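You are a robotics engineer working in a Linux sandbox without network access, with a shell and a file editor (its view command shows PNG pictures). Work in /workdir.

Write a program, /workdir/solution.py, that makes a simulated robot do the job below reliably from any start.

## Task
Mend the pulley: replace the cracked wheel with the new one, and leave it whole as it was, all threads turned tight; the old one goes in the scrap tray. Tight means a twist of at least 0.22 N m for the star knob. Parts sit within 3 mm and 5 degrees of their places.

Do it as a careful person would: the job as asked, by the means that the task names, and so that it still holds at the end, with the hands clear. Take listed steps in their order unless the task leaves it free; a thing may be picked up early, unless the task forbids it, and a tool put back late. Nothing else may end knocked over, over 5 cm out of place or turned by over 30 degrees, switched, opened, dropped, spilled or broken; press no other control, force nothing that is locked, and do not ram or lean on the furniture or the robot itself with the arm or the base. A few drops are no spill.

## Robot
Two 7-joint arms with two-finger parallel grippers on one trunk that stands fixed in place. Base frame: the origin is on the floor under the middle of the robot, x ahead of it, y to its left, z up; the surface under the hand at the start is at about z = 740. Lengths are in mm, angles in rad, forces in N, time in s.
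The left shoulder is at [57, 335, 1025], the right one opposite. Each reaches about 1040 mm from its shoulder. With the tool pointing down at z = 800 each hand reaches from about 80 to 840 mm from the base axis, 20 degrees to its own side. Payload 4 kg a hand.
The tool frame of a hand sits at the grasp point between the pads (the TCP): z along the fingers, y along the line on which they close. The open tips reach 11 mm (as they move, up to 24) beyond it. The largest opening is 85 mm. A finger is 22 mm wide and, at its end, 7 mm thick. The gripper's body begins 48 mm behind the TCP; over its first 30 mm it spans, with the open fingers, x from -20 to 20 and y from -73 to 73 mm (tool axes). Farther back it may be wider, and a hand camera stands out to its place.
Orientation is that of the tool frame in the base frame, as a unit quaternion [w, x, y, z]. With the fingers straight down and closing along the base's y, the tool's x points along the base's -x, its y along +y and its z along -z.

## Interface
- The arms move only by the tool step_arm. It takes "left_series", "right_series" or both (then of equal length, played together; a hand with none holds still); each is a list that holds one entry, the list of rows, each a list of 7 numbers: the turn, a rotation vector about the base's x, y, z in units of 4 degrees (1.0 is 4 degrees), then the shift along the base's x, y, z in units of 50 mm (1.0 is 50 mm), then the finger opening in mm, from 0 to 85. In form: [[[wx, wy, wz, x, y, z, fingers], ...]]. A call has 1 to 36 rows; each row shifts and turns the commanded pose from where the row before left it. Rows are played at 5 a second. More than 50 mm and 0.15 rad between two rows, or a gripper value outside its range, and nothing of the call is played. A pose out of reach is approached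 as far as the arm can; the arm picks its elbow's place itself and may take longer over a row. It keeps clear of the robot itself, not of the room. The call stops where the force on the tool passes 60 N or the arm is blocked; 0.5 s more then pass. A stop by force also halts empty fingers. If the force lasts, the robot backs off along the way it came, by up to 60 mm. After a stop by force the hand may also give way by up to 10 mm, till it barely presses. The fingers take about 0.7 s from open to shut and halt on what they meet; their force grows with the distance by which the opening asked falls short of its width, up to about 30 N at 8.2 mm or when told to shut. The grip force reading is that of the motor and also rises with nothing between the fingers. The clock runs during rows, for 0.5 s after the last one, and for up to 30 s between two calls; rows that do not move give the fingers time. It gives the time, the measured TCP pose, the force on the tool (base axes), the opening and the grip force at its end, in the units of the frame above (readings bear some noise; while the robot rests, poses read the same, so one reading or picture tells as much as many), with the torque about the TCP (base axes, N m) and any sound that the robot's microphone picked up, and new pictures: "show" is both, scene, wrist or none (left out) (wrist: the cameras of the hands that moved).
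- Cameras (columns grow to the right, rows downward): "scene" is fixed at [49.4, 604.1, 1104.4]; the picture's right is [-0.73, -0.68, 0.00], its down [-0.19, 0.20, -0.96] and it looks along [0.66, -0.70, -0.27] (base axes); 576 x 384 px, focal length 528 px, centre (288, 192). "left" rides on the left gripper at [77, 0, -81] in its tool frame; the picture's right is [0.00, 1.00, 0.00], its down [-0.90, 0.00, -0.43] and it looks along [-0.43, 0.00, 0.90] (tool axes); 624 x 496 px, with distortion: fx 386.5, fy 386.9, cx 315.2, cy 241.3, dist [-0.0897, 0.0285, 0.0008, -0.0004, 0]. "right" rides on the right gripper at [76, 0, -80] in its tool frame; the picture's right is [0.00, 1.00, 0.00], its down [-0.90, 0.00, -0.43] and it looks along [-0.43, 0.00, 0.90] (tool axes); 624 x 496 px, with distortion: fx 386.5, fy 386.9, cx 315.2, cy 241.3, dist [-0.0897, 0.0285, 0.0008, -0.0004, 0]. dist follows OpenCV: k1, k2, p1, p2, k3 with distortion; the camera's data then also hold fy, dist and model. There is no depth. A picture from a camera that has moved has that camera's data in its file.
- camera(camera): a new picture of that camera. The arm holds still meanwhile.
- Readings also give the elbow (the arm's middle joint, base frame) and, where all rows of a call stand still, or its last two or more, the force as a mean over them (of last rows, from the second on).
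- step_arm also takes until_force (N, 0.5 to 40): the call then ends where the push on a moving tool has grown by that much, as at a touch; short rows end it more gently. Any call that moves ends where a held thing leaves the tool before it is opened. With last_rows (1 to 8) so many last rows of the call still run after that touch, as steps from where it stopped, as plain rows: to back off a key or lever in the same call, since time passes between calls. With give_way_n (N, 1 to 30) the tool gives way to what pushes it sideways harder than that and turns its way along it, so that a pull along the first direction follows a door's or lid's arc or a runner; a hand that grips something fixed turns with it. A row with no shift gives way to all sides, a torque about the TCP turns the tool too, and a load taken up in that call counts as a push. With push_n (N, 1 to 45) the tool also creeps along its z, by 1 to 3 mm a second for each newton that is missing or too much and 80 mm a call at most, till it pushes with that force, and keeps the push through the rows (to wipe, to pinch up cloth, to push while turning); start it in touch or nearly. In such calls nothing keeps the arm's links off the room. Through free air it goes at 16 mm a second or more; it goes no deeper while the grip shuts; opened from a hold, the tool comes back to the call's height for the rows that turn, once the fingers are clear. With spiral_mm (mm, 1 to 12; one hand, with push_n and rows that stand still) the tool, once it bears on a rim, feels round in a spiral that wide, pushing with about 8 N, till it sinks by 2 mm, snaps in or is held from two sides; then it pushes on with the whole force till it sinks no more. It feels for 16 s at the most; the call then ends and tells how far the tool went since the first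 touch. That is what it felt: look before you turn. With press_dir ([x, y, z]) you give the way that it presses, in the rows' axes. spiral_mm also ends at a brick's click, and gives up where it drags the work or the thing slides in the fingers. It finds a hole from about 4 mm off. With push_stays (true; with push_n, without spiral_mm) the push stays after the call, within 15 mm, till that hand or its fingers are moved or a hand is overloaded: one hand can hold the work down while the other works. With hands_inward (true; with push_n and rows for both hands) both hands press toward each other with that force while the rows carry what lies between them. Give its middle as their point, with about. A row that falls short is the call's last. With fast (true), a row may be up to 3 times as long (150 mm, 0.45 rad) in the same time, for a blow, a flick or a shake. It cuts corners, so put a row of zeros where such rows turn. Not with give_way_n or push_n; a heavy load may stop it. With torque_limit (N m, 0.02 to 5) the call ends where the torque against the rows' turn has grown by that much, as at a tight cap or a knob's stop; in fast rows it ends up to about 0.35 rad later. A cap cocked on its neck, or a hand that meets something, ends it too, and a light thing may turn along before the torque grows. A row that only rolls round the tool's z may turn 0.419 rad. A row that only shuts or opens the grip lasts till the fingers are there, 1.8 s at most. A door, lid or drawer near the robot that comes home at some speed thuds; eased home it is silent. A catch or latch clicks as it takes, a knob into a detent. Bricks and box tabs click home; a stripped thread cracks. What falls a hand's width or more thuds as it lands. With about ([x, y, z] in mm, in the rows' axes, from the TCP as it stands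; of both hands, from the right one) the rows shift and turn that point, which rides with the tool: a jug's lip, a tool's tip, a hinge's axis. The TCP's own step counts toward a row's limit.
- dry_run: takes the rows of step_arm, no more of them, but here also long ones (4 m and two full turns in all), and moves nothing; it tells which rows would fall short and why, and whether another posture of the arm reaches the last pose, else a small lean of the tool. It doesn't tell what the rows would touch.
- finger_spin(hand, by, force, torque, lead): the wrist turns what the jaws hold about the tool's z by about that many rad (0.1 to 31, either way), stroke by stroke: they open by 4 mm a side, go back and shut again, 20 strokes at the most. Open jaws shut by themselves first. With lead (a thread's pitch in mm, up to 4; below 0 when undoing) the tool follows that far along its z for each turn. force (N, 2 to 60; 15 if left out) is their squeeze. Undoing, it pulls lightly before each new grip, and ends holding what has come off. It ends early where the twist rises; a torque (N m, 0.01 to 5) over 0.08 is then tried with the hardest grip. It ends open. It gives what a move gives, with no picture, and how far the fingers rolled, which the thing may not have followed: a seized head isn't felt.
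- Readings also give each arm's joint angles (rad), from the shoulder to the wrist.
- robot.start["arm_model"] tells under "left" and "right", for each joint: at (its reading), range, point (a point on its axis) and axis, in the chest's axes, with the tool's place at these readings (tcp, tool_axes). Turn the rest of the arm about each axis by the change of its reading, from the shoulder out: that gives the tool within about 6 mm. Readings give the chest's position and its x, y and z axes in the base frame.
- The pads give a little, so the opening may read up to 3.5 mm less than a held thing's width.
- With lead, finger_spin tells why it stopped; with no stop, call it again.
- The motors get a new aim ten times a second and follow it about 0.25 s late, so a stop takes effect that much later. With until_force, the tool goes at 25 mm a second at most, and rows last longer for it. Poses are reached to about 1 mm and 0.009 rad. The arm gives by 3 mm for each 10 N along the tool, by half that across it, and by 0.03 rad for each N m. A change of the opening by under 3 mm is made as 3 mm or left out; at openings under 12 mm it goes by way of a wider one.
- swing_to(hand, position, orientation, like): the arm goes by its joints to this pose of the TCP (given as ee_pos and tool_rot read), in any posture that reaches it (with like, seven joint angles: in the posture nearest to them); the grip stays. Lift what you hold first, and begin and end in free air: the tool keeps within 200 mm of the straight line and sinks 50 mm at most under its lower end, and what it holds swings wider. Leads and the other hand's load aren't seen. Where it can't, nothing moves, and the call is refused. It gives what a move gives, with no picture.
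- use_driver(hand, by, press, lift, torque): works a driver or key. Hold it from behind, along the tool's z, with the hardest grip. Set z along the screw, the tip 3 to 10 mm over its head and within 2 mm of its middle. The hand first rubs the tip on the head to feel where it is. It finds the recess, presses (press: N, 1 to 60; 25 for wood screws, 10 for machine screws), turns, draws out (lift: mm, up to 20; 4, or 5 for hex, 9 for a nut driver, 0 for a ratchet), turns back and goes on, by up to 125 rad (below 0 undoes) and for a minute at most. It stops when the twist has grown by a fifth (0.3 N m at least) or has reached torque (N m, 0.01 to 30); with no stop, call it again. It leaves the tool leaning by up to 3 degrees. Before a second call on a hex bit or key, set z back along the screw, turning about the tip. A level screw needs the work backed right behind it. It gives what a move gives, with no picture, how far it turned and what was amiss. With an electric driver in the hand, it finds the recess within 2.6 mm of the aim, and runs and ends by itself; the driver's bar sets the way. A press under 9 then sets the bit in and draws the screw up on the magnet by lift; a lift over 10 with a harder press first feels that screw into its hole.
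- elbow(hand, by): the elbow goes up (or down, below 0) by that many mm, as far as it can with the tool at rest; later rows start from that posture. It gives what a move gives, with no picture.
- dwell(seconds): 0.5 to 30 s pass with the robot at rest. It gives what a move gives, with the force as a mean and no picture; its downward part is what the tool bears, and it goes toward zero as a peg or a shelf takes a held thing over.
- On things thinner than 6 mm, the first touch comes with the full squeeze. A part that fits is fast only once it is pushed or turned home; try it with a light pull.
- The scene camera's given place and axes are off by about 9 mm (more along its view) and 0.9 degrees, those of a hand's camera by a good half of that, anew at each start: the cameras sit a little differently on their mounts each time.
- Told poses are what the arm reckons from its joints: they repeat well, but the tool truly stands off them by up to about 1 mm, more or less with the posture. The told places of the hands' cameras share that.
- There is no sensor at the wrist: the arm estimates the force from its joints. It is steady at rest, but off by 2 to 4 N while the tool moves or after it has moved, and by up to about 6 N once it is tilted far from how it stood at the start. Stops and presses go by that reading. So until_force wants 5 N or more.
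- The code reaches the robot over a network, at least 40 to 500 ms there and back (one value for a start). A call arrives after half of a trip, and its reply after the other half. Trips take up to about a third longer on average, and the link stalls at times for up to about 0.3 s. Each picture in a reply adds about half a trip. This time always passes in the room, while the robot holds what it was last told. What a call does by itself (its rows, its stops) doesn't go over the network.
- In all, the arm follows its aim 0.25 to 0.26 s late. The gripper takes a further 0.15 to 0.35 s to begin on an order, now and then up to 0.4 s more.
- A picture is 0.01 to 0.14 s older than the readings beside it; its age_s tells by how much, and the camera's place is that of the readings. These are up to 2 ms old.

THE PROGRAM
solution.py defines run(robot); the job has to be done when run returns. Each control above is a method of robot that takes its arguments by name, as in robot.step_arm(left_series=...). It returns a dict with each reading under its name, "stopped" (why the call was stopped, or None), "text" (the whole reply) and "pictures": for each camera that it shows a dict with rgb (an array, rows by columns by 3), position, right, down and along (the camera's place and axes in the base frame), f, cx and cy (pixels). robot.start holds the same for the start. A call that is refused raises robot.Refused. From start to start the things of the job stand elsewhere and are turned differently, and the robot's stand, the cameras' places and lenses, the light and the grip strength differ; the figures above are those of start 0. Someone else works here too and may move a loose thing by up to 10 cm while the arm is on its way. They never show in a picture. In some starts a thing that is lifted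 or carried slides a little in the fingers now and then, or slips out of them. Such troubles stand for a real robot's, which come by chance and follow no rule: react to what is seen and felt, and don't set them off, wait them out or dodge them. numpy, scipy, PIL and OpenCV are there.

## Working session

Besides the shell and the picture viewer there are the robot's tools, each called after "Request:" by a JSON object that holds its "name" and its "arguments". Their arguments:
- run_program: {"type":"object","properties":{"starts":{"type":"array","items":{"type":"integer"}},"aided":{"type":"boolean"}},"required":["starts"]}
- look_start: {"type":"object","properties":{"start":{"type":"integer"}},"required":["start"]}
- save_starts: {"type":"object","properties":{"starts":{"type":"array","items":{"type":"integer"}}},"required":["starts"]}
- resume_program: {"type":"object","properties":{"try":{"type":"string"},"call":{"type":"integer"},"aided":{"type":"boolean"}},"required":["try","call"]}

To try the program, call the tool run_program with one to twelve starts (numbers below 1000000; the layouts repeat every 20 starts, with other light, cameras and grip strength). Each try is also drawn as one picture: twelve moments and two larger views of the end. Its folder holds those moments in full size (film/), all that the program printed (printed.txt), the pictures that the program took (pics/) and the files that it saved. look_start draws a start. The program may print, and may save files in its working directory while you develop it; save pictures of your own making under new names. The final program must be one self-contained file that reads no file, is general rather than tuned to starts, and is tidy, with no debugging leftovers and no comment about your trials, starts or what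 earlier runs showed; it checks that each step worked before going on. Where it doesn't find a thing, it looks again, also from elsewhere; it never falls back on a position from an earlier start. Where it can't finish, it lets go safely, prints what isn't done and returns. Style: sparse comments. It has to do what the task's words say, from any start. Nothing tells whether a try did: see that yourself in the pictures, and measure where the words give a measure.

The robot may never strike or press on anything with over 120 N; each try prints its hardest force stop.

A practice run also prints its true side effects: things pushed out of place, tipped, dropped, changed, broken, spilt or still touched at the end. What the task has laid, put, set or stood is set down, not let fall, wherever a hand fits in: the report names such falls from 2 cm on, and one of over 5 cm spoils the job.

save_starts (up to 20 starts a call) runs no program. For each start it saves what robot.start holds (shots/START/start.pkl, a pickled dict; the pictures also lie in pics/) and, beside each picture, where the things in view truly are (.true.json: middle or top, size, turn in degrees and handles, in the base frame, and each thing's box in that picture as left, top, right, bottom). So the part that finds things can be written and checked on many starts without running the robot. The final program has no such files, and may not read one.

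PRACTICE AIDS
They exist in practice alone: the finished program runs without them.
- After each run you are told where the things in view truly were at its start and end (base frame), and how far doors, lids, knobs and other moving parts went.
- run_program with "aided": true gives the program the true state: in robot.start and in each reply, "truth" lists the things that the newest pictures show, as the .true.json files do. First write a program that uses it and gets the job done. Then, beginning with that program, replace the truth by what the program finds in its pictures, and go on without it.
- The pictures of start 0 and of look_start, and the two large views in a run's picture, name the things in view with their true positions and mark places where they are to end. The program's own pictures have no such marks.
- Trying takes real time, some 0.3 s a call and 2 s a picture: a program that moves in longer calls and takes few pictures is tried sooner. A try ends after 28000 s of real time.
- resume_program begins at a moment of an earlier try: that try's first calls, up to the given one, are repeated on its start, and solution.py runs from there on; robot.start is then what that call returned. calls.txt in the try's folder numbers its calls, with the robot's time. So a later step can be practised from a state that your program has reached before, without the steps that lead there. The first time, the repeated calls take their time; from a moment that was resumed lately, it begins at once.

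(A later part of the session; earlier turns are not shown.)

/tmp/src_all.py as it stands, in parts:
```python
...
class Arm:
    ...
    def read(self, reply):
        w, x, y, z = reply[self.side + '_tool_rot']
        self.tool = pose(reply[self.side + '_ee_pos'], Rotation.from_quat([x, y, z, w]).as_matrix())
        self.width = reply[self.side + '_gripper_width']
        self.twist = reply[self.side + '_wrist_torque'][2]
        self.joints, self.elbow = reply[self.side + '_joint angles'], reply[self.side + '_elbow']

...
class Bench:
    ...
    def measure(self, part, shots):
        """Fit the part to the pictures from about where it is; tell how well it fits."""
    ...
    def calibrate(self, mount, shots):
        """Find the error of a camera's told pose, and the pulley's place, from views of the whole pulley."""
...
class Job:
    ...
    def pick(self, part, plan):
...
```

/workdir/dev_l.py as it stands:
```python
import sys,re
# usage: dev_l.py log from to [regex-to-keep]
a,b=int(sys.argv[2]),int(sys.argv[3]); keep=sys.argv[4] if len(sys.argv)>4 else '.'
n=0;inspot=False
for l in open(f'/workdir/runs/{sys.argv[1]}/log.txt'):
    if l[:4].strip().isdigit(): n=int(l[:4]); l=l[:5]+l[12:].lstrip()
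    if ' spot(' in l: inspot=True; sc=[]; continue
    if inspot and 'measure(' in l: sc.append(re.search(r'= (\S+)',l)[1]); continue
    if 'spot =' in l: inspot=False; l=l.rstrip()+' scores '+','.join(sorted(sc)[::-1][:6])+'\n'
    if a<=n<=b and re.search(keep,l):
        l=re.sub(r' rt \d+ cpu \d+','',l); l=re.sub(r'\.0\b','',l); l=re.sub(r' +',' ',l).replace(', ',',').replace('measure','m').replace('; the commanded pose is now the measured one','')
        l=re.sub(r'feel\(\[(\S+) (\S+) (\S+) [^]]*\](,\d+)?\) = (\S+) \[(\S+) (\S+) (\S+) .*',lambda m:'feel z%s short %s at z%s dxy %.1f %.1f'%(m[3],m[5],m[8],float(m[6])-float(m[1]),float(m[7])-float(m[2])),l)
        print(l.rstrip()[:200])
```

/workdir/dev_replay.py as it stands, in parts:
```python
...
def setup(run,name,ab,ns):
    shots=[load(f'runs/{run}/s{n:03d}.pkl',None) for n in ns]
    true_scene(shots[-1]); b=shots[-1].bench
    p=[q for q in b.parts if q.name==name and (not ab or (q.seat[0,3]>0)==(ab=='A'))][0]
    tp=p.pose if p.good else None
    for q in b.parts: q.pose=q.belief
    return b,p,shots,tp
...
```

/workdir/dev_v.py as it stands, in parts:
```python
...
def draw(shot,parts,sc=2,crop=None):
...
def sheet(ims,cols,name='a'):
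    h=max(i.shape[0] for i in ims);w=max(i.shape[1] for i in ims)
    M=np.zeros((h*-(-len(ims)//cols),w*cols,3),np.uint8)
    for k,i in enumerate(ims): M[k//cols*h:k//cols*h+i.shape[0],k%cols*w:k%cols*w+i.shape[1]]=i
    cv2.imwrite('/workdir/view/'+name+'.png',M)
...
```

Request:
{"name": "run_program", "arguments": {"starts": [44,66,60,61,62,63,67,71,72,75,76,77], "aided": true}}

```text
start 44: the program ran to its end; ended at 2268 s after 988 calls; force stops 0; side effects: pb knob0 on the floor; picture: runs/019_start44/film.png
truly, at the start (base frame, mm): side plate middle [595.0, 40.0, 796.0], turned -90.0 degrees; hanger middle [595.0, 40.0, 824.0], turned -90.0 degrees; wheel middle [595.0, 98.0, 764.0], turned -90.0 degrees; spacer middle [595.0, 98.0, 798.0], turned -90.0 degrees; wheel middle [565.0, 264.0, 756.0], turned -18.0 degrees; spacer middle [595.0, -18.0, 798.0], turned -90.0 degrees; star knob middle [595.0, 98.0, 819.0], turned -90.0 degrees; star knob middle [595.0, -18.0, 819.0], turned -90.0 degrees; cracked wheel middle [595.0, -18.0, 764.0], turned -90.0 degrees; scrap tray top [590.0, -250.0, 744.0], turned -90.0 degrees; scrap tray middle [590.0, -250.0, 757.0], turned -90.0 degrees; locking comb middle [510.0, 495.0, 763.0], turned 0.0 degrees; pulley frame middle [595.0, 40.0, 780.0], turned -90.0 degrees; leaflet middle [801.0, 107.0, 873.0], turned -92.0 degrees
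truly, at the end (base frame, mm): side plate middle [595.0, 41.0, 796.0], turned -90.0 degrees; hanger middle [595.0, 40.0, 824.0], turned -90.0 degrees; wheel middle [595.0, 98.0, 764.0], turned -90.0 degrees; wheel middle [595.0, -18.0, 764.0], turned -81.0 degrees; star knob middle [520.0, -139.0, 752.0], turned -36.0 degrees; cracked wheel middle [591.0, -249.0, 760.0], turned -90.0 degrees; scrap tray top [590.0, -250.0, 744.0], turned -90.0 degrees; scrap tray middle [590.0, -250.0, 757.0], turned -90.0 degrees
ot where it was.
Trying again: the star knob is not where it was.
Stopped: the star knob was not found. Not done: put on and tighten a star knob; put on and tighten a star knob; check the scrap tray.

start 66: the program ran to its end; ended at 1331 s after 382 calls; force stops 2, the hardest at 70 N; side effects: pb knob1 on the floor; picture: runs/019_start66/film.png
truly, at the start (base frame, mm): side plate middle [595.0, 90.0, 796.0], turned -90.0 degrees; hanger middle [595.0, 90.0, 824.0], turned -90.0 degrees; wheel middle [595.0, 148.0, 764.0], turned -90.0 degrees; spacer middle [595.0, 148.0, 798.0], turned -90.0 degrees; wheel middle [623.0, 401.0, 756.0], turned -134.0 degrees; spacer middle [595.0, 32.0, 798.0], turned -90.0 degrees; star knob middle [595.0, 148.0, 819.0], turned -90.0 degrees; star knob middle [595.0, 32.0, 819.0], turned -90.0 degrees; cracked wheel middle [595.0, 32.0, 764.0], turned -90.0 degrees; scrap tray top [590.0, -200.0, 744.0], turned -90.0 degrees; scrap tray middle [590.0, -200.0, 757.0], turned -90.0 degrees; locking comb middle [510.0, 545.0, 763.0], turned 0.0 degrees; pulley frame middle [595.0, 90.0, 780.0], turned -90.0 degrees
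truly, at the end (base frame, mm): side plate middle [596.0, 90.0, 796.0], turned -90.0 degrees; hanger middle [596.0, 90.0, 824.0], turned -90.0 degrees; wheel middle [596.0, 148.0, 764.0], turned -90.0 degrees; wheel middle [623.0, 401.0, 756.0], turned -134.0 degrees; star knob middle [596.0, 148.0, 819.0], turned -89.0 degrees; star knob middle [139.0, -208.0, 12.0], turned 116.0 degrees; cracked wheel middle [596.0, 32.0, 764.0], turned -90.0 degrees; scrap tray top [590.0, -200.0, 744.0], turned -90.0 degrees; locking comb middle [510.0, 545.0, 763.0], turned 0.0 degrees; scrap tray middle [590.0, -200.0, 757.0], turned -90.0 degrees; pulley frame middle [596.0, 90.0, 780.0], turned -90.0 degrees
ew wheel; put on the thrust ring; put on the side plate; put on the spacer; put on the spacer; put on the hanger; put on and tighten a star knob; put on and tighten a star knob; check the scrap tray.

start 60: the program ran to its end; ended at 1912 s after 1079 calls; force stops 0; side effects: none; picture: runs/019_start60/film.png
truly, at the start (base frame, mm): side plate middle [645.0, 90.0, 796.0], turned -90.0 degrees; hanger middle [645.0, 90.0, 824.0], turned -90.0 degrees; wheel middle [645.0, 148.0, 764.0], turned -90.0 degrees; thrust ring middle [645.0, 148.0, 784.0], turned -90.0 degrees; spacer middle [645.0, 148.0, 798.0], turned -90.0 degrees; wheel middle [643.0, 301.0, 756.0], turned -154.0 degrees; spacer middle [645.0, 32.0, 798.0], turned -90.0 degrees; star knob middle [645.0, 148.0, 819.0], turned -90.0 degrees; star knob middle [645.0, 32.0, 819.0], turned -90.0 degrees; cracked wheel middle [645.0, 32.0, 764.0], turned -90.0 degrees; scrap tray top [640.0, -200.0, 744.0], turned -90.0 degrees; scrap tray middle [640.0, -200.0, 757.0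], turned -90.0 degrees; locking comb middle [560.0, 545.0, 763.0], turned 0.0 degrees; pulley frame middle [645.0, 90.0, 780.0], turned -90.0 degrees
truly, at the end (base frame, mm): side plate middle [645.0, 90.0, 796.0], turned -90.0 degrees; hanger middle [645.0, 90.0, 824.0], turned -90.0 degrees; wheel middle [646.0, 148.0, 764.0], turned -91.0 degrees; thrust ring middle [646.0, 148.0, 784.0], turned -91.0 degrees; spacer middle [646.0, 148.0, 798.0], turned -108.0 degrees; wheel middle [644.0, 32.0, 764.0], turned -147.0 degrees; spacer middle [645.0, 32.0, 798.0], turned -76.0 degrees; star knob middle [646.0, 148.0, 819.0], turned 137.0 degrees; star knob middle [644.0, 32.0, 818.0], turned 110.0 degrees; cracked wheel middle [638.0, -200.0, 760.0], turned -90.0 degrees; scrap tray top [640.0, -200.0, 744.0], turned -90.0 degrees; locking comb middle [560.0, 545.0, 763.0], turned 0.0 degrees; scrap tray middle [640.0, -200.0, 757.0], turned -90.0 degrees
nob slipped out of the fingers.
Trying again: the star knob slipped out of the fingers.
Trying again: the star knob slipped out of the fingers.
Trying again: the star knob slipped out of the fingers.

start 61: the program ran to its end; ended at 2635 s after 832 calls; force stops 0; side effects: none; picture: runs/019_start61/film.png
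truly, at the start (base frame, mm): side plate middle [695.0, 140.0, 796.0], turned -90.0 degrees; hanger middle [695.0, 140.0, 824.0], turned -90.0 degrees; wheel middle [695.0, 198.0, 764.0], turned -90.0 degrees; spacer middle [695.0, 198.0, 798.0], turned -90.0 degrees; wheel middle [755.0, 422.0, 756.0], turned 42.0 degrees; spacer middle [695.0, 82.0, 798.0], turned -90.0 degrees; star knob middle [695.0, 198.0, 819.0], turned -90.0 degrees; star knob middle [695.0, 82.0, 819.0], turned -90.0 degrees; cracked wheel middle [695.0, 82.0, 764.0], turned -90.0 degrees; scrap tray top [690.0, -150.0, 744.0], turned -90.0 degrees; scrap tray middle [690.0, -150.0, 757.0], turned -90.0 degrees; pulley frame middle [695.0, 140.0, 780.0], turned -90.0 degrees
truly, at the end (base frame, mm): side plate middle [696.0, 141.0, 796.0], turned -90.0 degrees; hanger middle [636.0, 136.0, 757.0], turned -104.0 degrees; wheel middle [695.0, 199.0, 764.0], turned -90.0 degrees; spacer middle [695.0, 199.0, 798.0], turned -90.0 degrees; wheel middle [755.0, 422.0, 756.0], turned 42.0 degrees; spacer middle [696.0, 83.0, 798.0], turned -90.0 degrees; star knob middle [621.0, 319.0, 752.0], turned -84.0 degrees; star knob middle [620.0, -41.0, 752.0], turned 177.0 degrees; cracked wheel middle [696.0, 83.0, 764.0], turned -89.0 degrees; scrap tray top [690.0, -150.0, 744.0], turned -90.0 degrees
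ew wheel; put on the thrust ring; put on the side plate; put on the spacer; put on the spacer; put on the hanger; put on and tighten a star knob; put on and tighten a star knob; check the scrap tray.

start 62: the program ran to its end; ended at 1287 s after 590 calls; force stops 0; side effects: none; picture: runs/019_start62/film.png
truly, at the start (base frame, mm): side plate middle [545.0, 40.0, 796.0], turned -90.0 degrees; hanger middle [545.0, 40.0, 824.0], turned -90.0 degrees; wheel middle [545.0, 98.0, 764.0], turned -90.0 degrees; spacer middle [545.0, 98.0, 798.0], turned -90.0 degrees; wheel middle [615.0, 339.0, 756.0], turned -117.0 degrees; spacer middle [545.0, -18.0, 798.0], turned -90.0 degrees; star knob middle [545.0, 98.0, 819.0], turned -90.0 degrees; star knob middle [545.0, -18.0, 819.0], turned -90.0 degrees; cracked wheel middle [545.0, -18.0, 764.0], turned -90.0 degrees; scrap tray top [540.0, -250.0, 744.0], turned -90.0 degrees; scrap tray middle [540.0, -250.0, 757.0], turned -90.0 degrees; pulley frame middle [545.0, 40.0, 780.0], turned -90.0 degrees; locking comb middle [460.0, 495.0, 763.0], turned 0.0 degrees; leaflet middle [818.0, -5.0, 873.0], turned -77.0 degrees
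truly, at the end (base frame, mm): side plate middle [546.0, 40.0, 796.0], turned -90.0 degrees; hanger middle [435.0, 35.0, 750.0], turned -97.0 degrees; wheel middle [545.0, 98.0, 764.0], turned -90.0 degrees; spacer middle [545.0, 98.0, 798.0], turned -91.0 degrees; wheel middle [615.0, 339.0, 756.0], turned -117.0 degrees; spacer middle [545.0, -18.0, 798.0], turned -90.0 degrees; star knob middle [471.0, 220.0, 752.0], turned -95.0 degrees; star knob middle [470.0, -140.0, 752.0], turned -176.0 degrees; cracked wheel middle [545.0, -19.0, 764.0], turned -90.0 degrees; scrap tray top [540.0, -250.0, 744.0], turned -90.0 degrees; locking comb middle [460.0, 495.0, 763.0], turned 0.0 degrees; scrap tray middle [540.0, -250.0, 757.0], turned -90.0 degrees; pulley frame middle [545.0, 40.0, 780.0], turned -90.0 degrees
ew wheel; put on the thrust ring; put on the side plate; put on the spacer; put on the spacer; put on the hanger; put on and tighten a star knob; put on and tighten a star knob; check the scrap tray.

start 63: the program ran to its end; ended at 2247 s after 1076 calls; force stops 0; side effects: none; picture: runs/019_start63/film.png
truly, at the start (base frame, mm): side plate middle [645.0, 90.0, 796.0], turned -90.0 degrees; hanger middle [645.0, 90.0, 824.0], turned -90.0 degrees; wheel middle [645.0, 148.0, 764.0], turned -90.0 degrees; spacer middle [645.0, 148.0, 798.0], turned -90.0 degrees; wheel middle [650.0, 296.0, 756.0], turned -171.0 degrees; spacer middle [645.0, 32.0, 798.0], turned -90.0 degrees; star knob middle [645.0, 148.0, 819.0], turned -90.0 degrees; star knob middle [645.0, 32.0, 819.0], turned -90.0 degrees; cracked wheel middle [645.0, 32.0, 764.0], turned -90.0 degrees; scrap tray top [640.0, -200.0, 744.0], turned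 -90.0 degrees; locking comb middle [560.0, 545.0, 763.0], turned 0.0 degrees; pulley frame middle [645.0, 90.0, 780.0], turned -90.0 degrees; scrap tray middle [640.0, -200.0, 757.0], turned -90.0 degrees
truly, at the end (base frame, mm): side plate middle [645.0, 90.0, 796.0], turned -90.0 degrees; hanger middle [645.0, 89.0, 824.0], turned -91.0 degrees; wheel middle [645.0, 148.0, 764.0], turned -90.0 degrees; spacer middle [646.0, 147.0, 798.0], turned -52.0 degrees; wheel middle [645.0, 32.0, 764.0], turned -162.0 degrees; spacer middle [644.0, 31.0, 798.0], turned -90.0 degrees; star knob middle [646.0, 148.0, 819.0], turned -86.0 degrees; star knob middle [644.0, 32.0, 818.0], turned 138.0 degrees; cracked wheel middle [640.0, -200.0, 760.0], turned -102.0 degrees; scrap tray top [640.0, -200.0, 744.0], turned -90.0 degrees; locking comb middle [560.0, 545.0, 763.0], turned 0.0 degrees; scrap tray middle [640.0, -200.0, 757.0], turned -90.0 degrees
te slipped out of the fingers.
Trying again: the side plate slipped out of the fingers.
Trying again: the star knob slipped out of the fingers.
Trying again: the star knob slipped out of the fingers.

start 67: the program ran to its end; ended at 2059 s after 1030 calls; force stops 0; side effects: pb knob1 on the floor; picture: runs/019_start67/film.png
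truly, at the start (base frame, mm): side plate middle [595.0, -10.0, 796.0], turned -90.0 degrees; hanger middle [595.0, -10.0, 824.0], turned -90.0 degrees; wheel middle [595.0, 48.0, 764.0], turned -90.0 degrees; spacer middle [595.0, 48.0, 798.0], turned -90.0 degrees; wheel middle [552.0, 210.0, 756.0], turned -144.0 degrees; spacer middle [595.0, -68.0, 798.0], turned -90.0 degrees; star knob middle [595.0, 48.0, 819.0], turned -90.0 degrees; star knob middle [595.0, -68.0, 819.0], turned -90.0 degrees; cracked wheel middle [595.0, -68.0, 764.0], turned -90.0 degrees; scrap tray top [590.0, -300.0, 744.0], turned -90.0 degrees; scrap tray middle [590.0, -300.0, 757.0], turned -90.0 degrees; locking comb middle [510.0, 445.0, 763.0], turned 0.0 degrees; pulley frame middle [595.0, -10.0, 780.0], turned -90.0 degrees; leaflet middle [849.0, 76.0, 873.0], turned -93.0 degrees
truly, at the end (base frame, mm): side plate middle [595.0, -9.0, 796.0], turned -91.0 degrees; hanger middle [595.0, -9.0, 824.0], turned -90.0 degrees; wheel middle [595.0, 49.0, 764.0], turned -90.0 degrees; wheel middle [595.0, -67.0, 764.0], turned -172.0 degrees; star knob middle [595.0, 49.0, 819.0], turned -110.0 degrees; cracked wheel middle [591.0, -300.0, 760.0], turned -90.0 degrees; scrap tray top [590.0, -300.0, 744.0], turned -90.0 degrees; scrap tray middle [590.0, -300.0, 757.0], turned -90.0 degrees; axle middle [403.0, 694.0, 754.0], turned -90.0 degrees; axle middle [443.0, 694.0, 754.0], turned -90.0 degrees; axle middle [483.0, 694.0, 754.0], turned -90.0 degrees
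n: the hanger slipped out of the fingers.
Trying again: the star knob slipped out of the fingers.
Stopped: the star knob was not found. Not done: put on and tighten a star knob; check the scrap tray.

start 71: the program ran to its end; ended at 899 s after 301 calls; force stops 0; side effects: pb knob1 on the floor; picture: runs/019_start71/film.png
truly, at the start (base frame, mm): side plate middle [695.0, 140.0, 796.0], turned -90.0 degrees; hanger middle [695.0, 140.0, 824.0], turned -90.0 degrees; wheel middle [695.0, 198.0, 764.0], turned -90.0 degrees; spacer middle [695.0, 198.0, 798.0], turned -90.0 degrees; wheel middle [874.0, 371.0, 756.0], turned -82.0 degrees; spacer middle [695.0, 82.0, 798.0], turned -90.0 degrees; star knob middle [695.0, 198.0, 819.0], turned -90.0 degrees; star knob middle [695.0, 82.0, 819.0], turned -90.0 degrees; cracked wheel middle [695.0, 82.0, 764.0], turned -90.0 degrees; scrap tray top [690.0, -150.0, 744.0], turned -90.0 degrees; scrap tray middle [690.0, -150.0, 757.0], turned -90.0 degrees; pulley frame middle [695.0, 140.0, 780.0], turned -90.0 degrees; locking comb middle [610.0, 595.0, 763.0], turned 0.0 degrees
truly, at the end (base frame, mm): side plate middle [695.0, 140.0, 796.0], turned -90.0 degrees; hanger middle [695.0, 140.0, 824.0], turned -90.0 degrees; wheel middle [695.0, 198.0, 764.0], turned -90.0 degrees; spacer middle [695.0, 198.0, 798.0], turned -90.0 degrees; wheel middle [874.0, 371.0, 756.0], turned -82.0 degrees; spacer middle [696.0, 82.0, 798.0], turned -90.0 degrees; star knob middle [695.0, 198.0, 819.0], turned -90.0 degrees; cracked wheel middle [696.0, 82.0, 764.0], turned -90.0 degrees; scrap tray top [690.0, -150.0, 744.0], turned -90.0 degrees; locking comb middle [610.0, 595.0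, 763.0], turned 0.0 degrees
ew wheel; put on the thrust ring; put on the side plate; put on the spacer; put on the spacer; put on the hanger; put on and tighten a star knob; put on and tighten a star knob; check the scrap tray.

start 72: the program ran to its end; ended at 1586 s after 838 calls; force stops 0; side effects: none; picture: runs/019_start72/film.png
truly, at the start (base frame, mm): side plate middle [645.0, 40.0, 796.0], turned -90.0 degrees; hanger middle [645.0, 40.0, 824.0], turned -90.0 degrees; wheel middle [645.0, 98.0, 764.0], turned -90.0 degrees; spacer middle [645.0, 98.0, 798.0], turned -90.0 degrees; wheel middle [576.0, 327.0, 756.0], turned -179.0 degrees; spacer middle [645.0, -18.0, 798.0], turned -90.0 degrees; star knob middle [645.0, 98.0, 819.0], turned -90.0 degrees; star knob middle [645.0, -18.0, 819.0], turned -90.0 degrees; cracked wheel middle [645.0, -18.0, 764.0], turned -90.0 degrees; scrap tray top [640.0, -250.0, 744.0], turned -90.0 degrees; pulley frame middle [645.0, 40.0, 780.0], turned -90.0 degrees; locking comb middle [560.0, 495.0, 763.0], turned 0.0 degrees; scrap tray middle [640.0, -250.0, 757.0], turned -90.0 degrees
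truly, at the end (base frame, mm): side plate middle [645.0, 40.0, 796.0], turned -91.0 degrees; hanger middle [645.0, 40.0, 824.0], turned -91.0 degrees; wheel middle [646.0, 98.0, 764.0], turned -91.0 degrees; wheel middle [644.0, -17.0, 764.0], turned 101.0 degrees; star knob middle [645.0, 98.0, 819.0], turned -123.0 degrees; star knob middle [644.0, -18.0, 818.0], turned -159.0 degrees; cracked wheel middle [640.0, -251.0, 760.0], turned -70.0 degrees; locking comb middle [560.0, 495.0, 763.0], turned 0.0 degrees; scrap tray middle [640.0, -251.0, 757.0], turned -90.0 degrees
lipped out of the fingers.
Trying again: the side plate slipped out of the fingers.
Trying again: the cracked wheel slipped out of the fingers.
Trying again: the new wheel slipped out of the fingers.

start 75: the program ran to its end; ended at 1594 s after 759 calls; force stops 0; side effects: none; picture: runs/019_start75/film.png
truly, at the start (base frame, mm): side plate middle [695.0, -10.0, 796.0], turned -90.0 degrees; hanger middle [695.0, -10.0, 824.0], turned -90.0 degrees; wheel middle [695.0, 48.0, 764.0], turned -90.0 degrees; spacer middle [695.0, 48.0, 798.0], turned -90.0 degrees; wheel middle [758.0, 177.0, 756.0], turned 172.0 degrees; spacer middle [695.0, -68.0, 798.0], turned -90.0 degrees; star knob middle [695.0, 48.0, 819.0], turned -90.0 degrees; star knob middle [695.0, -68.0, 819.0], turned -90.0 degrees; cracked wheel middle [695.0, -68.0, 764.0], turned -90.0 degrees; scrap tray top [690.0, -300.0, 744.0], turned -90.0 degrees; scrap tray middle [690.0, -300.0, 757.0], turned -90.0 degrees; pulley frame middle [695.0, -10.0, 780.0], turned -90.0 degrees; locking comb middle [610.0, 445.0, 763.0], turned 0.0 degrees
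truly, at the end (base frame, mm): side plate middle [621.0, -20.0, 746.0], turned -93.0 degrees; hanger middle [516.0, -9.0, 761.0], turned -90.0 degrees; wheel middle [695.0, 48.0, 764.0], turned -88.0 degrees; thrust ring middle [694.0, 48.0, 784.0], turned -99.0 degrees; spacer middle [550.0, 140.0, 744.0], turned -93.0 degrees; wheel middle [758.0, 177.0, 756.0], turned 172.0 degrees; thrust ring middle [695.0, -68.0, 784.0], turned -90.0 degrees; spacer middle [550.0, -160.0, 744.0], turned -87.0 degrees; star knob middle [620.0, 171.0, 752.0], turned 155.0 degrees; star knob middle [623.0, -193.0, 752.0], turned -48.0 degrees; cracked wheel middle [695.0, -68.0, 764.0], turned -90.0 degrees; scrap tray top [690.0, -301.0, 744.0], turned -90.0 degrees; locking comb middle [610.0, 445.0, 763.0], turned 0.0 degrees; scrap tray middle [690.0, -301.0, 757.0], turned -90.0 degrees
ew wheel; put on the thrust ring; put on the side plate; put on the spacer; put on the spacer; put on the hanger; put on and tighten a star knob; put on and tighten a star knob; check the scrap tray.

start 76: the program ran to its end; ended at 1526 s after 810 calls; force stops 0; side effects: none; picture: runs/019_start76/film.png
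truly, at the start (base frame, mm): side plate middle [545.0, 40.0, 796.0], turned -90.0 degrees; hanger middle [545.0, 40.0, 824.0], turned -90.0 degrees; wheel middle [545.0, 98.0, 764.0], turned -90.0 degrees; spacer middle [545.0, 98.0, 798.0], turned -90.0 degrees; wheel middle [403.0, 172.0, 756.0], turned 77.0 degrees; star knob middle [545.0, 98.0, 819.0], turned -90.0 degrees; star knob middle [545.0, -18.0, 819.0], turned -90.0 degrees; cracked wheel middle [545.0, -18.0, 764.0], turned -90.0 degrees; scrap tray top [540.0, -250.0, 744.0], turned -90.0 degrees; leaflet middle [707.0, 117.0, 873.0], turned -89.0 degrees; pulley frame middle [545.0, 40.0, 780.0], turned -90.0 degrees; scrap tray middle [540.0, -250.0, 757.0], turned -90.0 degrees; locking comb middle [460.0, 495.0, 763.0], turned 0.0 degrees
truly, at the end (base frame, mm): side plate middle [545.0, 41.0, 796.0], turned -90.0 degrees; hanger middle [545.0, 41.0, 824.0], turned -90.0 degrees; wheel middle [545.0, 99.0, 764.0], turned -91.0 degrees; wheel middle [545.0, -17.0, 764.0], turned 74.0 degrees; star knob middle [545.0, 99.0, 819.0], turned -124.0 degrees; star knob middle [544.0, -17.0, 818.0], turned 104.0 degrees; cracked wheel middle [540.0, -249.0, 760.0], turned -88.0 degrees; scrap tray top [540.0, -250.0, 744.0], turned -90.0 degrees; locking comb middle [460.0, 495.0, 763.0], turned 0.0 degrees; scrap tray middle [540.0, -250.0, 757.0], turned -90.0 degrees; leaflet middle [707.0, 117.0, 873.0], turned -89.0 degrees; pulley frame middle [545.0, 41.0, 780.0], turned -90.0 degrees
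eel slipped out of the fingers.
Trying again: the thrust ring slipped out of the fingers.
Trying again: the side plate slipped out of the fingers.
Trying again: the hanger slipped out of the fingers.

start 77: the program ran to its end; ended at 2072 s after 1127 calls; force stops 0; side effects: none; picture: runs/019_start77/film.png
truly, at the start (base frame, mm): side plate middle [695.0, 40.0, 796.0], turned -90.0 degrees; hanger middle [695.0, 40.0, 824.0], turned -90.0 degrees; wheel middle [695.0, 98.0, 764.0], turned -90.0 degrees; spacer middle [695.0, 98.0, 798.0], turned -90.0 degrees; wheel middle [691.0, 290.0, 756.0], turned -6.0 degrees; spacer middle [695.0, -18.0, 798.0], turned -90.0 degrees; star knob middle [695.0, 98.0, 819.0], turned -90.0 degrees; star knob middle [695.0, -18.0, 819.0], turned -90.0 degrees; cracked wheel middle [695.0, -18.0, 764.0], turned -90.0 degrees; scrap tray top [690.0, -250.0, 744.0], turned -90.0 degrees; scrap tray middle [690.0, -250.0, 757.0], turned -90.0 degrees; locking comb middle [610.0, 495.0, 763.0], turned 0.0 degrees; pulley frame middle [695.0, 40.0, 780.0], turned -90.0 degrees
truly, at the end (base frame, mm): side plate middle [695.0, 40.0, 796.0], turned -91.0 degrees; hanger middle [695.0, 41.0, 824.0], turned -90.0 degrees; wheel middle [696.0, 99.0, 764.0], turned -91.0 degrees; wheel middle [694.0, -17.0, 764.0], turned -15.0 degrees; star knob middle [695.0, 98.0, 819.0], turned -93.0 degrees; star knob middle [694.0, -18.0, 818.0], turned -7.0 degrees; cracked wheel middle [690.0, -255.0, 760.0], turned -73.0 degrees; scrap tray top [690.0, -254.0, 744.0], turned -90.0 degrees; locking comb middle [610.0, 495.0, 763.0], turned 0.0 degrees; scrap tray middle [690.0, -254.0, 757.0], turned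 -90.0 degrees
 ring slipped out of the fingers.
Trying again: the side plate slipped out of the fingers.
Trying again: the hanger slipped out of the fingers.
Trying again: the star knob slipped out of the fingers.
```

```bash
cd /workdir; cat > dev_drops.py <<'EOF'
import re,glob,sys,collections,numpy as np
kind=sys.argv[1]; C=collections.Counter()
for r in sorted(sum([glob.glob(f'/workdir/runs/{x}*') for x in sys.argv[2:]],[])):
    L=open(r+'/log.txt').read().split('\n'); raw={int(l.split()[0]):l for l in open(r+'/raw.txt')}
    P=[np.array(eval(re.search(r'TRUE (\[.*?\])',l)[1])) for l in L if 'calibrate(' in l and 'TRUE' in l]
    if not P: continue
    P=P[0]*(1,1,0); n=0; forced=False
    for i,l in enumerate(L):
        if l[:4].strip().isdigit(): n=int(l[:4])
        if 'FORCED' in l: forced=' '.join(l.split()[-2:])
        if ' pick(' in l: pk=l
        m=re.match(r'Trying again: the (.*) slipped',l)
        if m:
            C[m[1]]+=1
            if re.search(kind,m[1]):
                k=max(x for x in raw if x<=n+1 and ('left the' in raw[x] or x<=n)); at=np.array(eval(re.search(r'\} (\[.*?\])',raw[k])[1]))-P
                s=[x for x in L[i:] if 'spot =' in x][0]; t=re.search(r'TRUE (\[.*?\]) h\S+ t(\d+)',s)
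                print(r[-11:].replace('_start',':'),n,m[1],forced or 'natural','on' if 'True))' in pk else 'off','tool',np.round(at),'->',s.split()[4],t and (np.array(eval(t[1]))-P,t[2]).__repr__().replace('array','').replace('.,',',').replace(' ',''))
            forced=False
print(C)
EOF
python3 dev_drops.py knob 012 014 019 | cut -c1-120; python3 dev_drops.py . 011 016 | cut -c1-120
```

```text
012:20 102 star knob 4 8 off tool [-101.  -55.  816.] -> True (([-74,-67,755.]),'47')
012:21 102 star knob 6 8 off tool [-101.  -30.  815.] -> True (([-103,-31,752.]),'0')
012:21 182 star knob 6 8 off tool [-100.   90.  816.] -> True (([-62,93,752.]),'180')
012:21 983 star knob 1 12 on tool [-52. -43. 839.] -> True (([-93,-30,752.]),'0')
012:21 1021 star knob 30 36 on tool [ -7. -55. 862.] -> True (([0,59,819.]),'0')
012:22 103 star knob 1 8 off tool [-83. -68. 824.] -> False (([0,58,819.]),'0')
012:23 101 star knob 4 8 off tool [-101.  -71.  818.] -> True (([-72,-66,752.]),'0')
012:23 205 star knob 2 8 off tool [-100.   85.  816.] -> True (([-140,128,758.]),'90')
012:24 101 star knob 4 8 off tool [-89. -15. 816.] -> True (([-59,-84,752.]),'180')
012:24 258 star knob 4 8 off tool [-104.   59.  817.] -> True (([-162,122,752.]),'180')
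012:26 100 star knob 6 8 off tool [-94. -20. 815.] -> True (([-99,-20,752.]),'0')
012:26 181 star knob 0 8 off tool [-67.  76. 830.] -> True (([-1,57,828.]),'0')
012:27 100 star knob 1 8 off tool [-84. -85. 824.] -> True (([0,57,819.]),'0')
012:28 175 star knob 3 8 off tool [-100.   81.  817.] -> True (([-141,94,752.]),'180')
012:30 102 star knob 3 8 off tool [-100.  -31.  816.] -> True (([-141,-9,752.]),'180')
012:35 100 star knob 0 8 off tool [-67. -39. 844.] -> True (([-197,-98,752.]),'180')
012:35 233 star knob 6 8 off tool [-105.   60.  816.] -> True (([-103,58,752.]),'0')
012:36 102 star knob 2 8 off tool [-100.  -35.  815.] -> True (([-122,-57,752.]),'0')
012:36 182 star knob 5 8 off tool [-95.  10. 816.] -> True (([-180,-15,752.]),'180')
014:21 107 star knob 8 10 off tool [ -75. -180.  817.] -> True (([-76,-182,752.]),'0')
014:23 108 star knob natural off tool [ -75. -180.  817.] -> True (([-15,-150,752.]),'180')
014:23 182 star knob 7 16 off tool [ -74. -182.  824.] -> True (([18,-178,752.]),'180')
014:24 107 star knob 5 10 off tool [ -57. -145.  827.] -> True (([-70,-138,755.]),'47')
014:24 215 star knob 6 11 off tool [-82. 146. 826.] -> True (([-143,38,758.]),'90')
014:26 182 star knob 6 10 off tool [-66. 165. 821.] -> True (([-58,127,758.]),'90')
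014:26 902 star knob 4 11 on tool [ -33. -112.  833.] -> True (([-49,-200,752.]),'180')
014:30 109 star knob 4 10 off tool [ -48. -134.  832.] -> False (([0,59,819.]),'0')
014:31 180 star knob 2 10 off tool [-28. 104. 842.] -> True (([-18,91,806.]),'0')
014:35 108 star knob 1 10 off tool [-20. -88. 850.] -> True (([-100,-203,752.]),'180')
014:35 237 star knob 8 10 off tool [-75. 180. 817.] -> True (([-74,180,752.]),'0')
014:35 839 star knob 1 11 on tool [-58. 153. 816.] -> True (([-43,170,758.]),'90')
014:37 181 star knob 0 10 off tool [-10.  74. 857.] -> True (([1,58,828.]),'0')
019:44 112 star knob 5 10 off tool [ -56. -149.  827.] -> True (([-108,-133,752.]),'180')
019:44 703 star knob 7 10 on tool [-44. 104. 828.] -> False (([-75,-179,752.]),'0')
019:60 680 star knob 2 10 on tool [-53. 127. 815.] -> True (([-120,186,752.]),'180')
019:60 713 star knob 0 6 off tool [-99. 172. 819.] -> True (([-60,78,760.]),'126')
019:60 753 star knob natural on tool [-54.  77. 838.] -> True (([-144,125,752.]),'180')
019:60 812 star knob 3 6 off tool [-86. 154. 820.] -> True (([-85,116,752.]),'180')
019:62 109 star knob 0 10 off tool [ -9. -72. 861.] -> True (([0,-58,828.]),'0')
019:63 181 star knob 8 10 off tool [-79. 176. 817.] -> True (([-81,179,752.]),'0')
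019:63 777 star knob 4 11 on tool [-36. 112. 834.] -> True (([-163,116,752.]),'0')
019:63 899 star knob 0 10 on tool [ -65. -160.  816.] -> True (([-42,-196,752.]),'180')
019:66 113 star knob 3 10 off tool [ -37. -116.  838.] -> False (([0,58,819.]),'0')
019:67 928 star knob 5 10 on tool [-19. -86. 850.] -> False (([0,59,819.]),'0')
019:71 122 star knob 2 10 off tool [ -28. -103.  843.] -> False (([0,58,819.]),'0')
019:75 108 star knob 7 10 off tool [ -74. -175.  816.] -> True (([-54,-193,752.]),'180')
019:75 168 star knob 0 6 off tool [ -83. -150.  810.] -> True (([-72,-183,752.]),'0')
019:75 250 star knob 3 10 off tool [-38. 120. 838.] -> True (([-164,192,752.]),'180')
019:77 939 star knob 9 11 on tool [ -1. -57. 860.] -> False (([0,58,819.]),'0')
Counter({'star knob': 49, 'hanger': 26, 'side plate': 22, 'spacer': 22, 'thrust ring': 16, 'cracked wheel': 16, 'new whe
011:11 349 new wheel natural off tool [-65. 202. 832.] -> True (([-33,207,756.]),'0')
011:12 101 star knob natural off tool [-100.  -30.  784.] -> True (([-116,-26,758.]),'90')
011:12 328 thrust ring natural off tool [ -0. -57. 830.] -> True (([0,-57,784.]),'0')
011:12 442 thrust ring natural on tool [ -88. -151.  787.] -> True (([-87,-152,744.]),'0')
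011:12 501 side plate natural on tool [-157.  178.  814.] -> True (([-179,204,746.]),'0')
/011:6 218 hanger natural off tool [-159.   -0.  848.] -> True (([-139,18,761.]),'0')
/011:6 372 new wheel natural on tool [ 26. 281. 832.] -> True (([27,310,756.]),'0')
016:40 451 spacer natural on tool [ -79. -110.  812.] -> True (([-108,-129,744.]),'0')
016:42 446 side plate natural on tool [-80.   1. 815.] -> True (([-104,0,746.]),'0')
016:51 296 side plate natural off tool [ -0.  -0. 846.] -> True (([-1,-1,796.]),'0')
016:55 510 hanger natural on tool [-128.    1.  818.] -> True (([-162,2,761.]),'0')
016:58 241 spacer natural off tool [-145.  150.  810.] -> True (([-131,155,744.]),'0')
Counter({'side plate': 3, 'new wheel': 2, 'thrust ring': 2, 'hanger': 2, 'spacer': 2, 'star knob': 1})
```

```bash
cd /workdir && python3 dev_l.py 019_start66 113 9999 'spot = True|Trying|Stopped|plan\(|pick' | cut -c1-200 | head -14; echo; python3 dev_l.py 019_start61 190 330 'FORCED|spot =|Trying|Stopped| plan\(|feel| m\(' | cut -c1-200 | head -24
```

```text
Trying again: the star knob slipped out of the fingers.
 175 spot = True [634.6 152.8 763.4 h-6.9 t179.4] TRUE [595,148,819] h-90 t0 err [ 39.6 4.7 -67.6] scores 0.70,0.55,0.55,0.42,0.36,0.34
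Trying again: the left arm was stopped: stopped in row 1 (left hand): the force on the tool passed its limit at 69 N (the readings are from after the stop); the commanded pose is now the md one.
Trying again: no hand can get at the star knob.
 252 spot = True [635.1 152 763.1 h-7.9 t179] TRUE [595,148,819] h-89 t0 err [ 39.8 4. -67.9] scores 0.70,0.55,0.40,0.40,0.35,0.34
Trying again: the left arm was stopped: stopped in row 1 (left hand): the force on the tool passed its limit at 70 N (the readings are from after the stop); the commanded pose is now the md one.
Trying again: no hand can get at the star knob.
 284 spot = True [599.8 146.6 795.1 h-5 t89] TRUE [596,148,819] h-89 t0 err [ 2.8 -13.3 -23.7] scores 0.38,0.38,0.34,0.32,0.31,0.30
 290 spot = True [547.9 179.1 759.3 h89.5 t91.5] TRUE [596,148,819] h-89 t0 err [-36.1 31. -60. ] scores 0.73,0.42,0.36,0.31,0.31,0.28
Trying again: the star knob is not where it was.
Stopped: the star knob was not found. Not done: take off that knob; undo a star knob; take off that knob; take off the hanger; take off the spacer; take off the spacer; take off the side plate; take o

 191 feel z846.1 short 0 at z846.2 dxy 0.2 0.2
 193 feel z859 short 0 at z859.8 dxy 0.4 -0.1
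 195 feel z785 short 0 at z785.3 dxy 0.4 0.2
 200 feel z763.9 short 6.64 at z770.5 dxy 0.4 0.0
 207 plan(<hanger>,None) = plan(left [694.6 141.1 834.7 h89.2 t180] w106 -> [515 140 772.7 h89.2 t180] w112 False)
 213 plan(<hanger>,None) = plan(left [695.5 141.5 835.4 h89.5 t180] w106 -> [515 140 772.7 h89.4 t180] w112 False)
 213 pick(<hanger>,plan(left [695.5 141.5 835.4 h89.5 t180] w106 -> [515 140 772.7 h89.4 t180] w112 False))
 215 feel z835.4 short 0 at z835.4 dxy -0.2 -0.3
 217 feel z860.7 short 0 at z860.8 dxy 0.0 0.3
 217 FORCED DROP <hanger> 2 12
Trying again: the hanger slipped out of the fingers.
 232 spot = False [641.5 141.2 814.9 h-90.5 t0] TRUE [636,136,757] h-104 t131 err [ 5.5 5.2 78.9] scores 0.46,0.45,0.35,0.30,0.28,0.28
 241 spot = True [856.2 27.8 779.7 h-95.9 t178.1] TRUE [636,136,757] h-104 t131 err [ 220.7 -107.8 1.7] scores 0.39,0.39,0.38,0.38,0.37,0.37
 241 plan(<hanger>,None) = plan(left [853 31 785.8 h78.4 t155.5] w100 -> [518.7 137.4 787.6 h-86.4 t156.8] w-62 False)
 249 spot = False [856.2 27.8 779.7 h-95.9 t178.1] TRUE [636,136,757] h-104 t131 err [ 220.7 -107.8 1.7] scores 0.44,0.31,0.30,0.30,0.30,0.30
Trying again: the hanger is not where it was.
 263 spot = False [856.2 27.8 779.7 h-95.9 t178.1] TRUE [636,136,757] h-104 t131 err [ 220.7 -107.8 1.7] scores 0.37,0.36,0.36,0.36,0.33,0.33
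 272 spot = True [851.9 26.7 784.1 h-97.1 t179.6] TRUE [636,136,757] h-104 t131 err [ 215.8 -109.2 6.1] scores 0.39,0.39,0.39,0.38,0.38,0.38
 284 spot = False [851.9 26.7 784.1 h-97.1 t179.6] TRUE [636,136,757] h-104 t131 err [ 215.8 -109.2 6.1] scores 0.40,0.38,0.36,0.35,0.35,0.35
 293 spot = True [850.3 86.2 773.2 h-94.6 t137.5] TRUE [636,136,757] h-104 t131 err [200.2 -47.9 0.7] scores 0.45,0.39,0.38,0.38,0.38,0.37
 293 plan(<hanger>,None) = plan(left [822.8 88.6 770 h-7.6 t132.4] w12 -> [512.1 140 778.6 h-0.6 t137] w22 False)
 299 spot = True [873.6 40.7 759.5 h-97.2 t102.5] TRUE [636,136,757] h-104 t131 err [217.3 -92.7 -2. ] scores 0.37,0.35,0.35,0.33,0.33,0.28
Trying again: the hanger is not where it was.
 313 spot = False [850.3 86.2 773.2 h-94.6 t137.5] TRUE [636,136,757] h-104 t131 err [200.2 -47.9 0.7] scores 0.39,0.35,0.35,0.35,0.34,0.34
```

```bash
cd /workdir && python3 dev_l.py 019_start62 215 420 'FORCED|spot =|Trying|Stopped| plan\(|feel| m\(' | cut -c1-170 | head -30; echo; python3 dev_drops.py plate 019_start75 | head -3;  grep -v '^ *[0-9]' runs/019_start75/log.txt | cut -c1-70 | uniq -c | tail -12
```

```text
 216 feel z859 short 0 at z859.2 dxy 0.0 0.5
 218 feel z784.4 short 0 at z784.6 dxy 0.3 0.0
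 223 feel z764.3 short 6.72 at z771 dxy 0.6 -0.1
 230 plan(<hanger>,None) = plan(left [545 38.9 835.9 h-89.8 t180] w-59 -> [365 40 772.7 h-89.8 t180] w-46 False)
 236 plan(<hanger>,None) = plan(left [544.9 38.7 836.3 h-89.9 t180] w-59 -> [365 40 772.7 h-89.9 t180] w-46 False)
 236 pick(<hanger>,plan(left [544.9 38.7 836.3 h-89.9 t180] w-59 -> [365 40 772.7 h-89.9 t180] w-46 False))
 238 feel z836.3 short 0 at z835.6 dxy -0.2 0.5
 240 feel z860.7 short 0 at z860.9 dxy 0.2 0.3
 240 FORCED DROP <hanger> 1 12
Trying again: the hanger slipped out of the fingers.
 255 spot = True [426.6 41.9 754.6 h-94.1 t106.5] TRUE [447,41,750] h-94 t106 err [-0.3 -0.5 -1.3] scores 0.46,0.46,0.45,0.39,0.35,0.35
 261 spot = True [426.7 42.4 755.3 h-94.3 t105.5] TRUE [447,41,750] h-94 t106 err [-0.1 -0.1 -0.3] scores 0.41,0.30,0.23,0.23,0.22,0.20
 261 plan(<hanger>,None) = plan(right [458.4 40 770.7 h176 t140.5] w133 -> [361.5 40 786.2 h0.1 t161] w-51 False)
 269 spot = True [426.8 42.7 755.3 h-94.5 t105.6] TRUE [447,41,750] h-94 t106 err [-0. 0.1 -0.3] scores 0.44,0.44,0.36,0.33,0.26,0.24
 269 plan(<hanger>,None) = plan(right [458.6 40.3 770.7 h175.4 t140.4] w133 -> [361.5 40 786.1 h0.1 t161] w-51 False)
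 269 pick(<hanger>,plan(right [458.6 40.3 770.7 h175.4 t140.4] w133 -> [361.5 40 786.1 h0.1 t161] w-51 False))
 271 feel z770.7 short 0 at z771.1 dxy 0.6 0.7
Trying again: the fingers did not close on the part.
Trying again: the right arm was stopped: stopped in row 3 (right hand): the held thing left the tool; the commanded pose is now the md one.
 298 spot = True [415.1 36.6 755 h-97 t106.3] TRUE [435,34,750] h-97 t106 err [ 0.1 0.1 -0.9] scores 0.49,0.49,0.49,0.37,0.26,0.25
 304 spot = True [415 36.9 755.4 h-97 t105.6] TRUE [435,34,750] h-97 t106 err [ 0.1 0.4 -0.2] scores 0.43,0.43,0.35,0.35,0.24,0.22
 304 plan(<hanger>,None) = plan(right [441.8 33.6 766.7 h172.9 t158.4] w129 -> [360.6 40 779.8 h0.1 t143] w-51 False)
 310 spot = True [414.9 36.9 755.7 h-97 t105.6] TRUE [435,34,750] h-97 t106 err [-0. 0.5 0. ] scores 0.43,0.43,0.33,0.32,0.24,0.22
 310 plan(<hanger>,None) = plan(right [446.5 33 765 h172.9 t140.4] w130 -> [405 -63.1 777.6 h90.1 t134] w52 False)
 310 pick(<hanger>,plan(right [446.5 33 765 h172.9 t140.4] w130 -> [405 -63.1 777.6 h90.1 t134] w52 False))
 313 feel z765 short 5.81 at z770.7 dxy 1.2 0.0
Trying again: something is in the way of the fingers.
 326 plan(<hanger>,None) = plan(right [446.5 33 765 h172.9 t140.4] w130 -> [405 -63.1 777.6 h90.1 t134] w52 False)
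 332 spot = True [414.9 36.8 755.5 h-97 t105.6] TRUE [435,34,750] h-97 t106 err [-0.1 0.3 -0.2] scores 0.43,0.43,0.36,0.28,0.24,0.24
 332 plan(<hanger>,None) = plan(right [441.6 33.5 766.7 h172.9 t158.4] w129 -> [360.6 40 779.8 h0.1 t143] w-51 False)

019:75 414 side plate 1 8 off tool [-36.  -1. 857.] -> True (([-74,-9,746.]),'180')
Counter({'star knob': 3, 'side plate': 1})
      3 Trying again: the star knob slipped out of the fingers.
      1 Trying again: the side plate slipped out of the fingers.
     15 Trying again: the fingers did not close on the part.
      1 Stopped: too many attempts failed. Not done: take off the side plate; 
```

```bash
cd /workdir && python3 dev_drops.py hanger 012 014 019 | cut -c1-100 | sed 's/hanger //; s/tool //' | head -27; python3 - <<'EOF'
import re,glob
for r in sorted(glob.glob('/workdir/runs/01[249]*')):
    L=open(r+'/log.txt').read().split('\n'); raw={int(l.split()[0]):l for l in open(r+'/raw.txt')}; t=0;k=0
    for i,l in enumerate(L):
        if ('<hanger>' in l or 'spot =' in l) and 'TRUE' in l: t=int(re.search(r'TRUE .* t(\d+)',l)[1])
        if 'pick(<hanger' in l and t>20 and k<4:
            k+=1
            m=re.search(r'plan\((\w+) \[\S+ \S+ (\S+) h(\S+) t(\S+)\].*t(\S+)\] w',l)
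            nxt=[x for x in L[i+1:i+40] if 'Trying' in x or 'measure(<hanger' in x][0]
            f=[int(x[:4]) for x in L[i+1:i+9] if 'feel' in x]
            w=re.search(r' w (\S+)',raw[f[0]+1])[1] if f and f[0]+1 in raw else '?'
            print(r[-11:].replace('_start',':'),l[:4],'true t',t,m.groups(),'w',w,nxt[14:50] if 'Trying' in nxt else re.search(r'TRUE .* (t\d+)',nxt)[1])
EOF
```

```text
012:21 822 3 12 on [-49.  -0. 841.] -> True (([-155,-1,761.]),'0')
012:24 341 0 11 off [-63. -20. 848.] -> True (([1,0,824.]),'0')
012:26 236 8 11 off [-159.    1.  816.] -> True (([-156,1,761.]),'0')
012:27 357 9 11 off [-165.   -0.  817.] -> True (([-156,-1,761.]),'0')
012:28 257 2 11 off [-107.    0.  832.] -> True (([-100,-6,750.]),'106')
012:30 277 6 11 off [-160.   -0.  817.] -> True (([-142,-4,761.]),'0')
012:33 198 4 11 off [-146.   18.  822.] -> True (([-78,9,761.]),'0')
012:35 265 4 11 off [-142.  -27.  822.] -> True (([-36,-6,752.]),'100')
012:36 265 5 12 off [-167.  -36.  822.] -> False (([-83,-33,777.]),'14')
014:21 213 9 12 off [-180.    1.  818.] -> True (([-164,3,761.]),'0')
014:22 636 11 13 on [  2.   1. 861.] -> True (([0,0,824.]),'0')
014:23 869 3 12 on [-108.   -1.  819.] -> True (([-119,3,761.]),'0')
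014:26 237 2 12 off [-54.   1. 848.] -> True (([-104,0,750.]),'106')
014:27 228 2 12 off [-53.  -0. 848.] -> False (([-66,-1,760.]),'149')
014:35 269 4 12 off [-90.  -0. 839.] -> True (([-87,-3,761.]),'0')
014:36 206 10 13 off [-195.  -19.  818.] -> True (([-177,-16,761.]),'0')
019:60 614 1 12 on [-144.    0.  816.] -> True (([-157,3,761.]),'0')
019:61 217 2 12 off [-54.   1. 848.] -> False (([-59,-4,757.]),'131')
019:62 240 1 12 off [-36.  -1. 852.] -> True (([-98,1,750.]),'106')
019:67 211 10 12 off [-180.   -0.  819.] -> True (([-181,1,761.]),'0')
019:67 772 2 12 on [-127.    2.  818.] -> True (([-141,0,761.]),'0')
019:72 206 0 12 off [-17.   0. 862.] -> True (([0,0,824.]),'0')
019:76 210 10 12 off [-194.    0.  818.] -> True (([-192,1,761.]),'0')
019:76 599 11 13 on [ -0.   0. 860.] -> True (([0,0,824.]),'0')
019:77 207 7 12 off [-145.   -1.  826.] -> True (([-123,-3,761.]),'0')
019:77 789 3 15 on [-147.  -52.  818.] -> True (([-150,-53,761.]),'0')
Counter({'star knob': 49, 'hanger': 26, 'side plate': 22, 'spacer': 22, 'thrust ring': 16, 'cracked 
014:26  265 true t 106 ('right', '762.4', '0.9', '122.4', '152.0') w 36.0 t0
019:61  431 true t 131 ('left', '774.0', '-9.8', '133.2', '140.0') w 0.0 the fingers did not close on the par
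019:62  269 true t 106 ('right', '770.7', '175.4', '140.4', '161.0') w 0.0 the fingers did not close on the par
019:62  310 true t 106 ('right', '765.0', '172.9', '140.4', '134.0') w 52.5 something is in the way of the finge
019:62  332 true t 106 ('right', '766.7', '172.9', '158.4', '143.0') w 42.4 the fingers did not close on the par
019:62  355 true t 106 ('right', '771.9', '-6.9', '163.0', '137.0') w 42.9 the fingers did not close on the par
```

```bash
cd /workdir && python3 dev_l.py 019_start62 333 999 'spot =|Trying|Stopped' | cut -c1-150 | head -8; grep -n " spot(<hanger" runs/019_start62/log.txt | head -3 | cut -c1-80;  grep -n " spot(<hanger" runs/019_start61/log.txt | head -1 | cut -c1-80; sed -n '/^27[0-6] /p' runs/019_start62/raw.txt | sed 's/ q \[.*\] el \[[^]]*\]//' | cut -c1-170
```

```text
Trying again: the fingers did not close on the part.
 355 spot = True [415.5 37 755.6 h-97 t107] TRUE [435,35,750] h-97 t106 err [ 0.4 -0.4 -0.5] scores 0.45,0.45,0.45,0.36,0.29,0.25
Trying again: the fingers did not close on the part.
 378 spot = True [415 37.3 755.6 h-96.9 t105.6] TRUE [435,35,750] h-97 t106 err [ 0. -0.1 -0. ] scores 0.42,0.42,0.34,0.29,0.25,0.23
Trying again: something is in the way of the fingers.
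 400 spot = True [415.2 37.3 755.6 h-96.9 t105.6] TRUE [435,35,750] h-97 t106 err [ 0.2 -0.1 -0.1] scores 0.40,0.40,0.35,0.27,0.24,0.24
Trying again: something is in the way of the fingers.
 423 spot = True [415 37.5 755.3 h-96.9 t105.5] TRUE [435,35,750] h-97 t106 err [ 0.1 0. -0.3] scores 0.43,0.43,0.36,0.35,0.24,0.24
116: 255  545.3 spot(<hanger>, (#51,#52,#53,#54), [509.11  39.02 819.05], 240) r
154: 261  574.2 spot(<hanger>, (#55,#56), [446.45  40.5  748.75], 105.89) rt 108
194: 269  598.8  spot(<hanger>, (#57,#58), [446.6   40.95 749.74], 105.89) rt 11
92: 232  538.7 spot(<hanger>, (#43,#44,#45,#46), [641.48 141.15 814.95], 240) rt
270 612.0 right 8 {} [458.5, 41.0, 808.4] f [1.7, -1.8, 1.9] tq [0.21, -0.09, -0.27] w 52.5 0.1 
271 614.6 right 10 {'until_force': 7} [459.2, 41.0, 771.1] f [0.4, -1.5, 6.0] tq [0.14, -0.45, -0.21] w 52.5 0.0 
272 616.4 right 1 {} [458.2, 41.8, 774.5] f [2.2, -0.1, 9.1] tq [0.01, 0.17, -0.27] w 0.0 35.1 
273 617.4 right 9 {} [457.8, 41.9, 807.4] f [0.9, -0.7, 0.8] tq [0.18, 0.04, -0.28] w 0.0 36.2 stopped in row 3 (right hand): the held thing left the tool; the commanded 
274 619.5 right 7 {} [457.9, 42.2, 890.8] f [1.0, -0.8, -0.5] tq [0.29, 0.11, -0.05] w 0.0 36.1 
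275 621.9 right 4 {} [458.3, 42.2, 930.1] f [0.1, 0.3, -1.6] tq [0.12, -0.16, -0.14] w 85.3 0.0 
```

```bash
cd /workdir && cat > /tmp/v.py <<'EOF'
exec(open('dev_replay.py').read().split("if __name__")[0])
b,p,shots,tp=setup('019_start62','hanger','',[55,57])
ims=[draw(s,[p],1.25,(60,20,560,380)) for s in shots]
b,p,shots,tp=setup('019_start61','hanger','',[44,46])
ims+=[draw(s,[],1.25,(60,20,560,380)) for s in shots]
sheet(ims,2)
EOF
python3 /tmp/v.py
```

```text
(no output)
```

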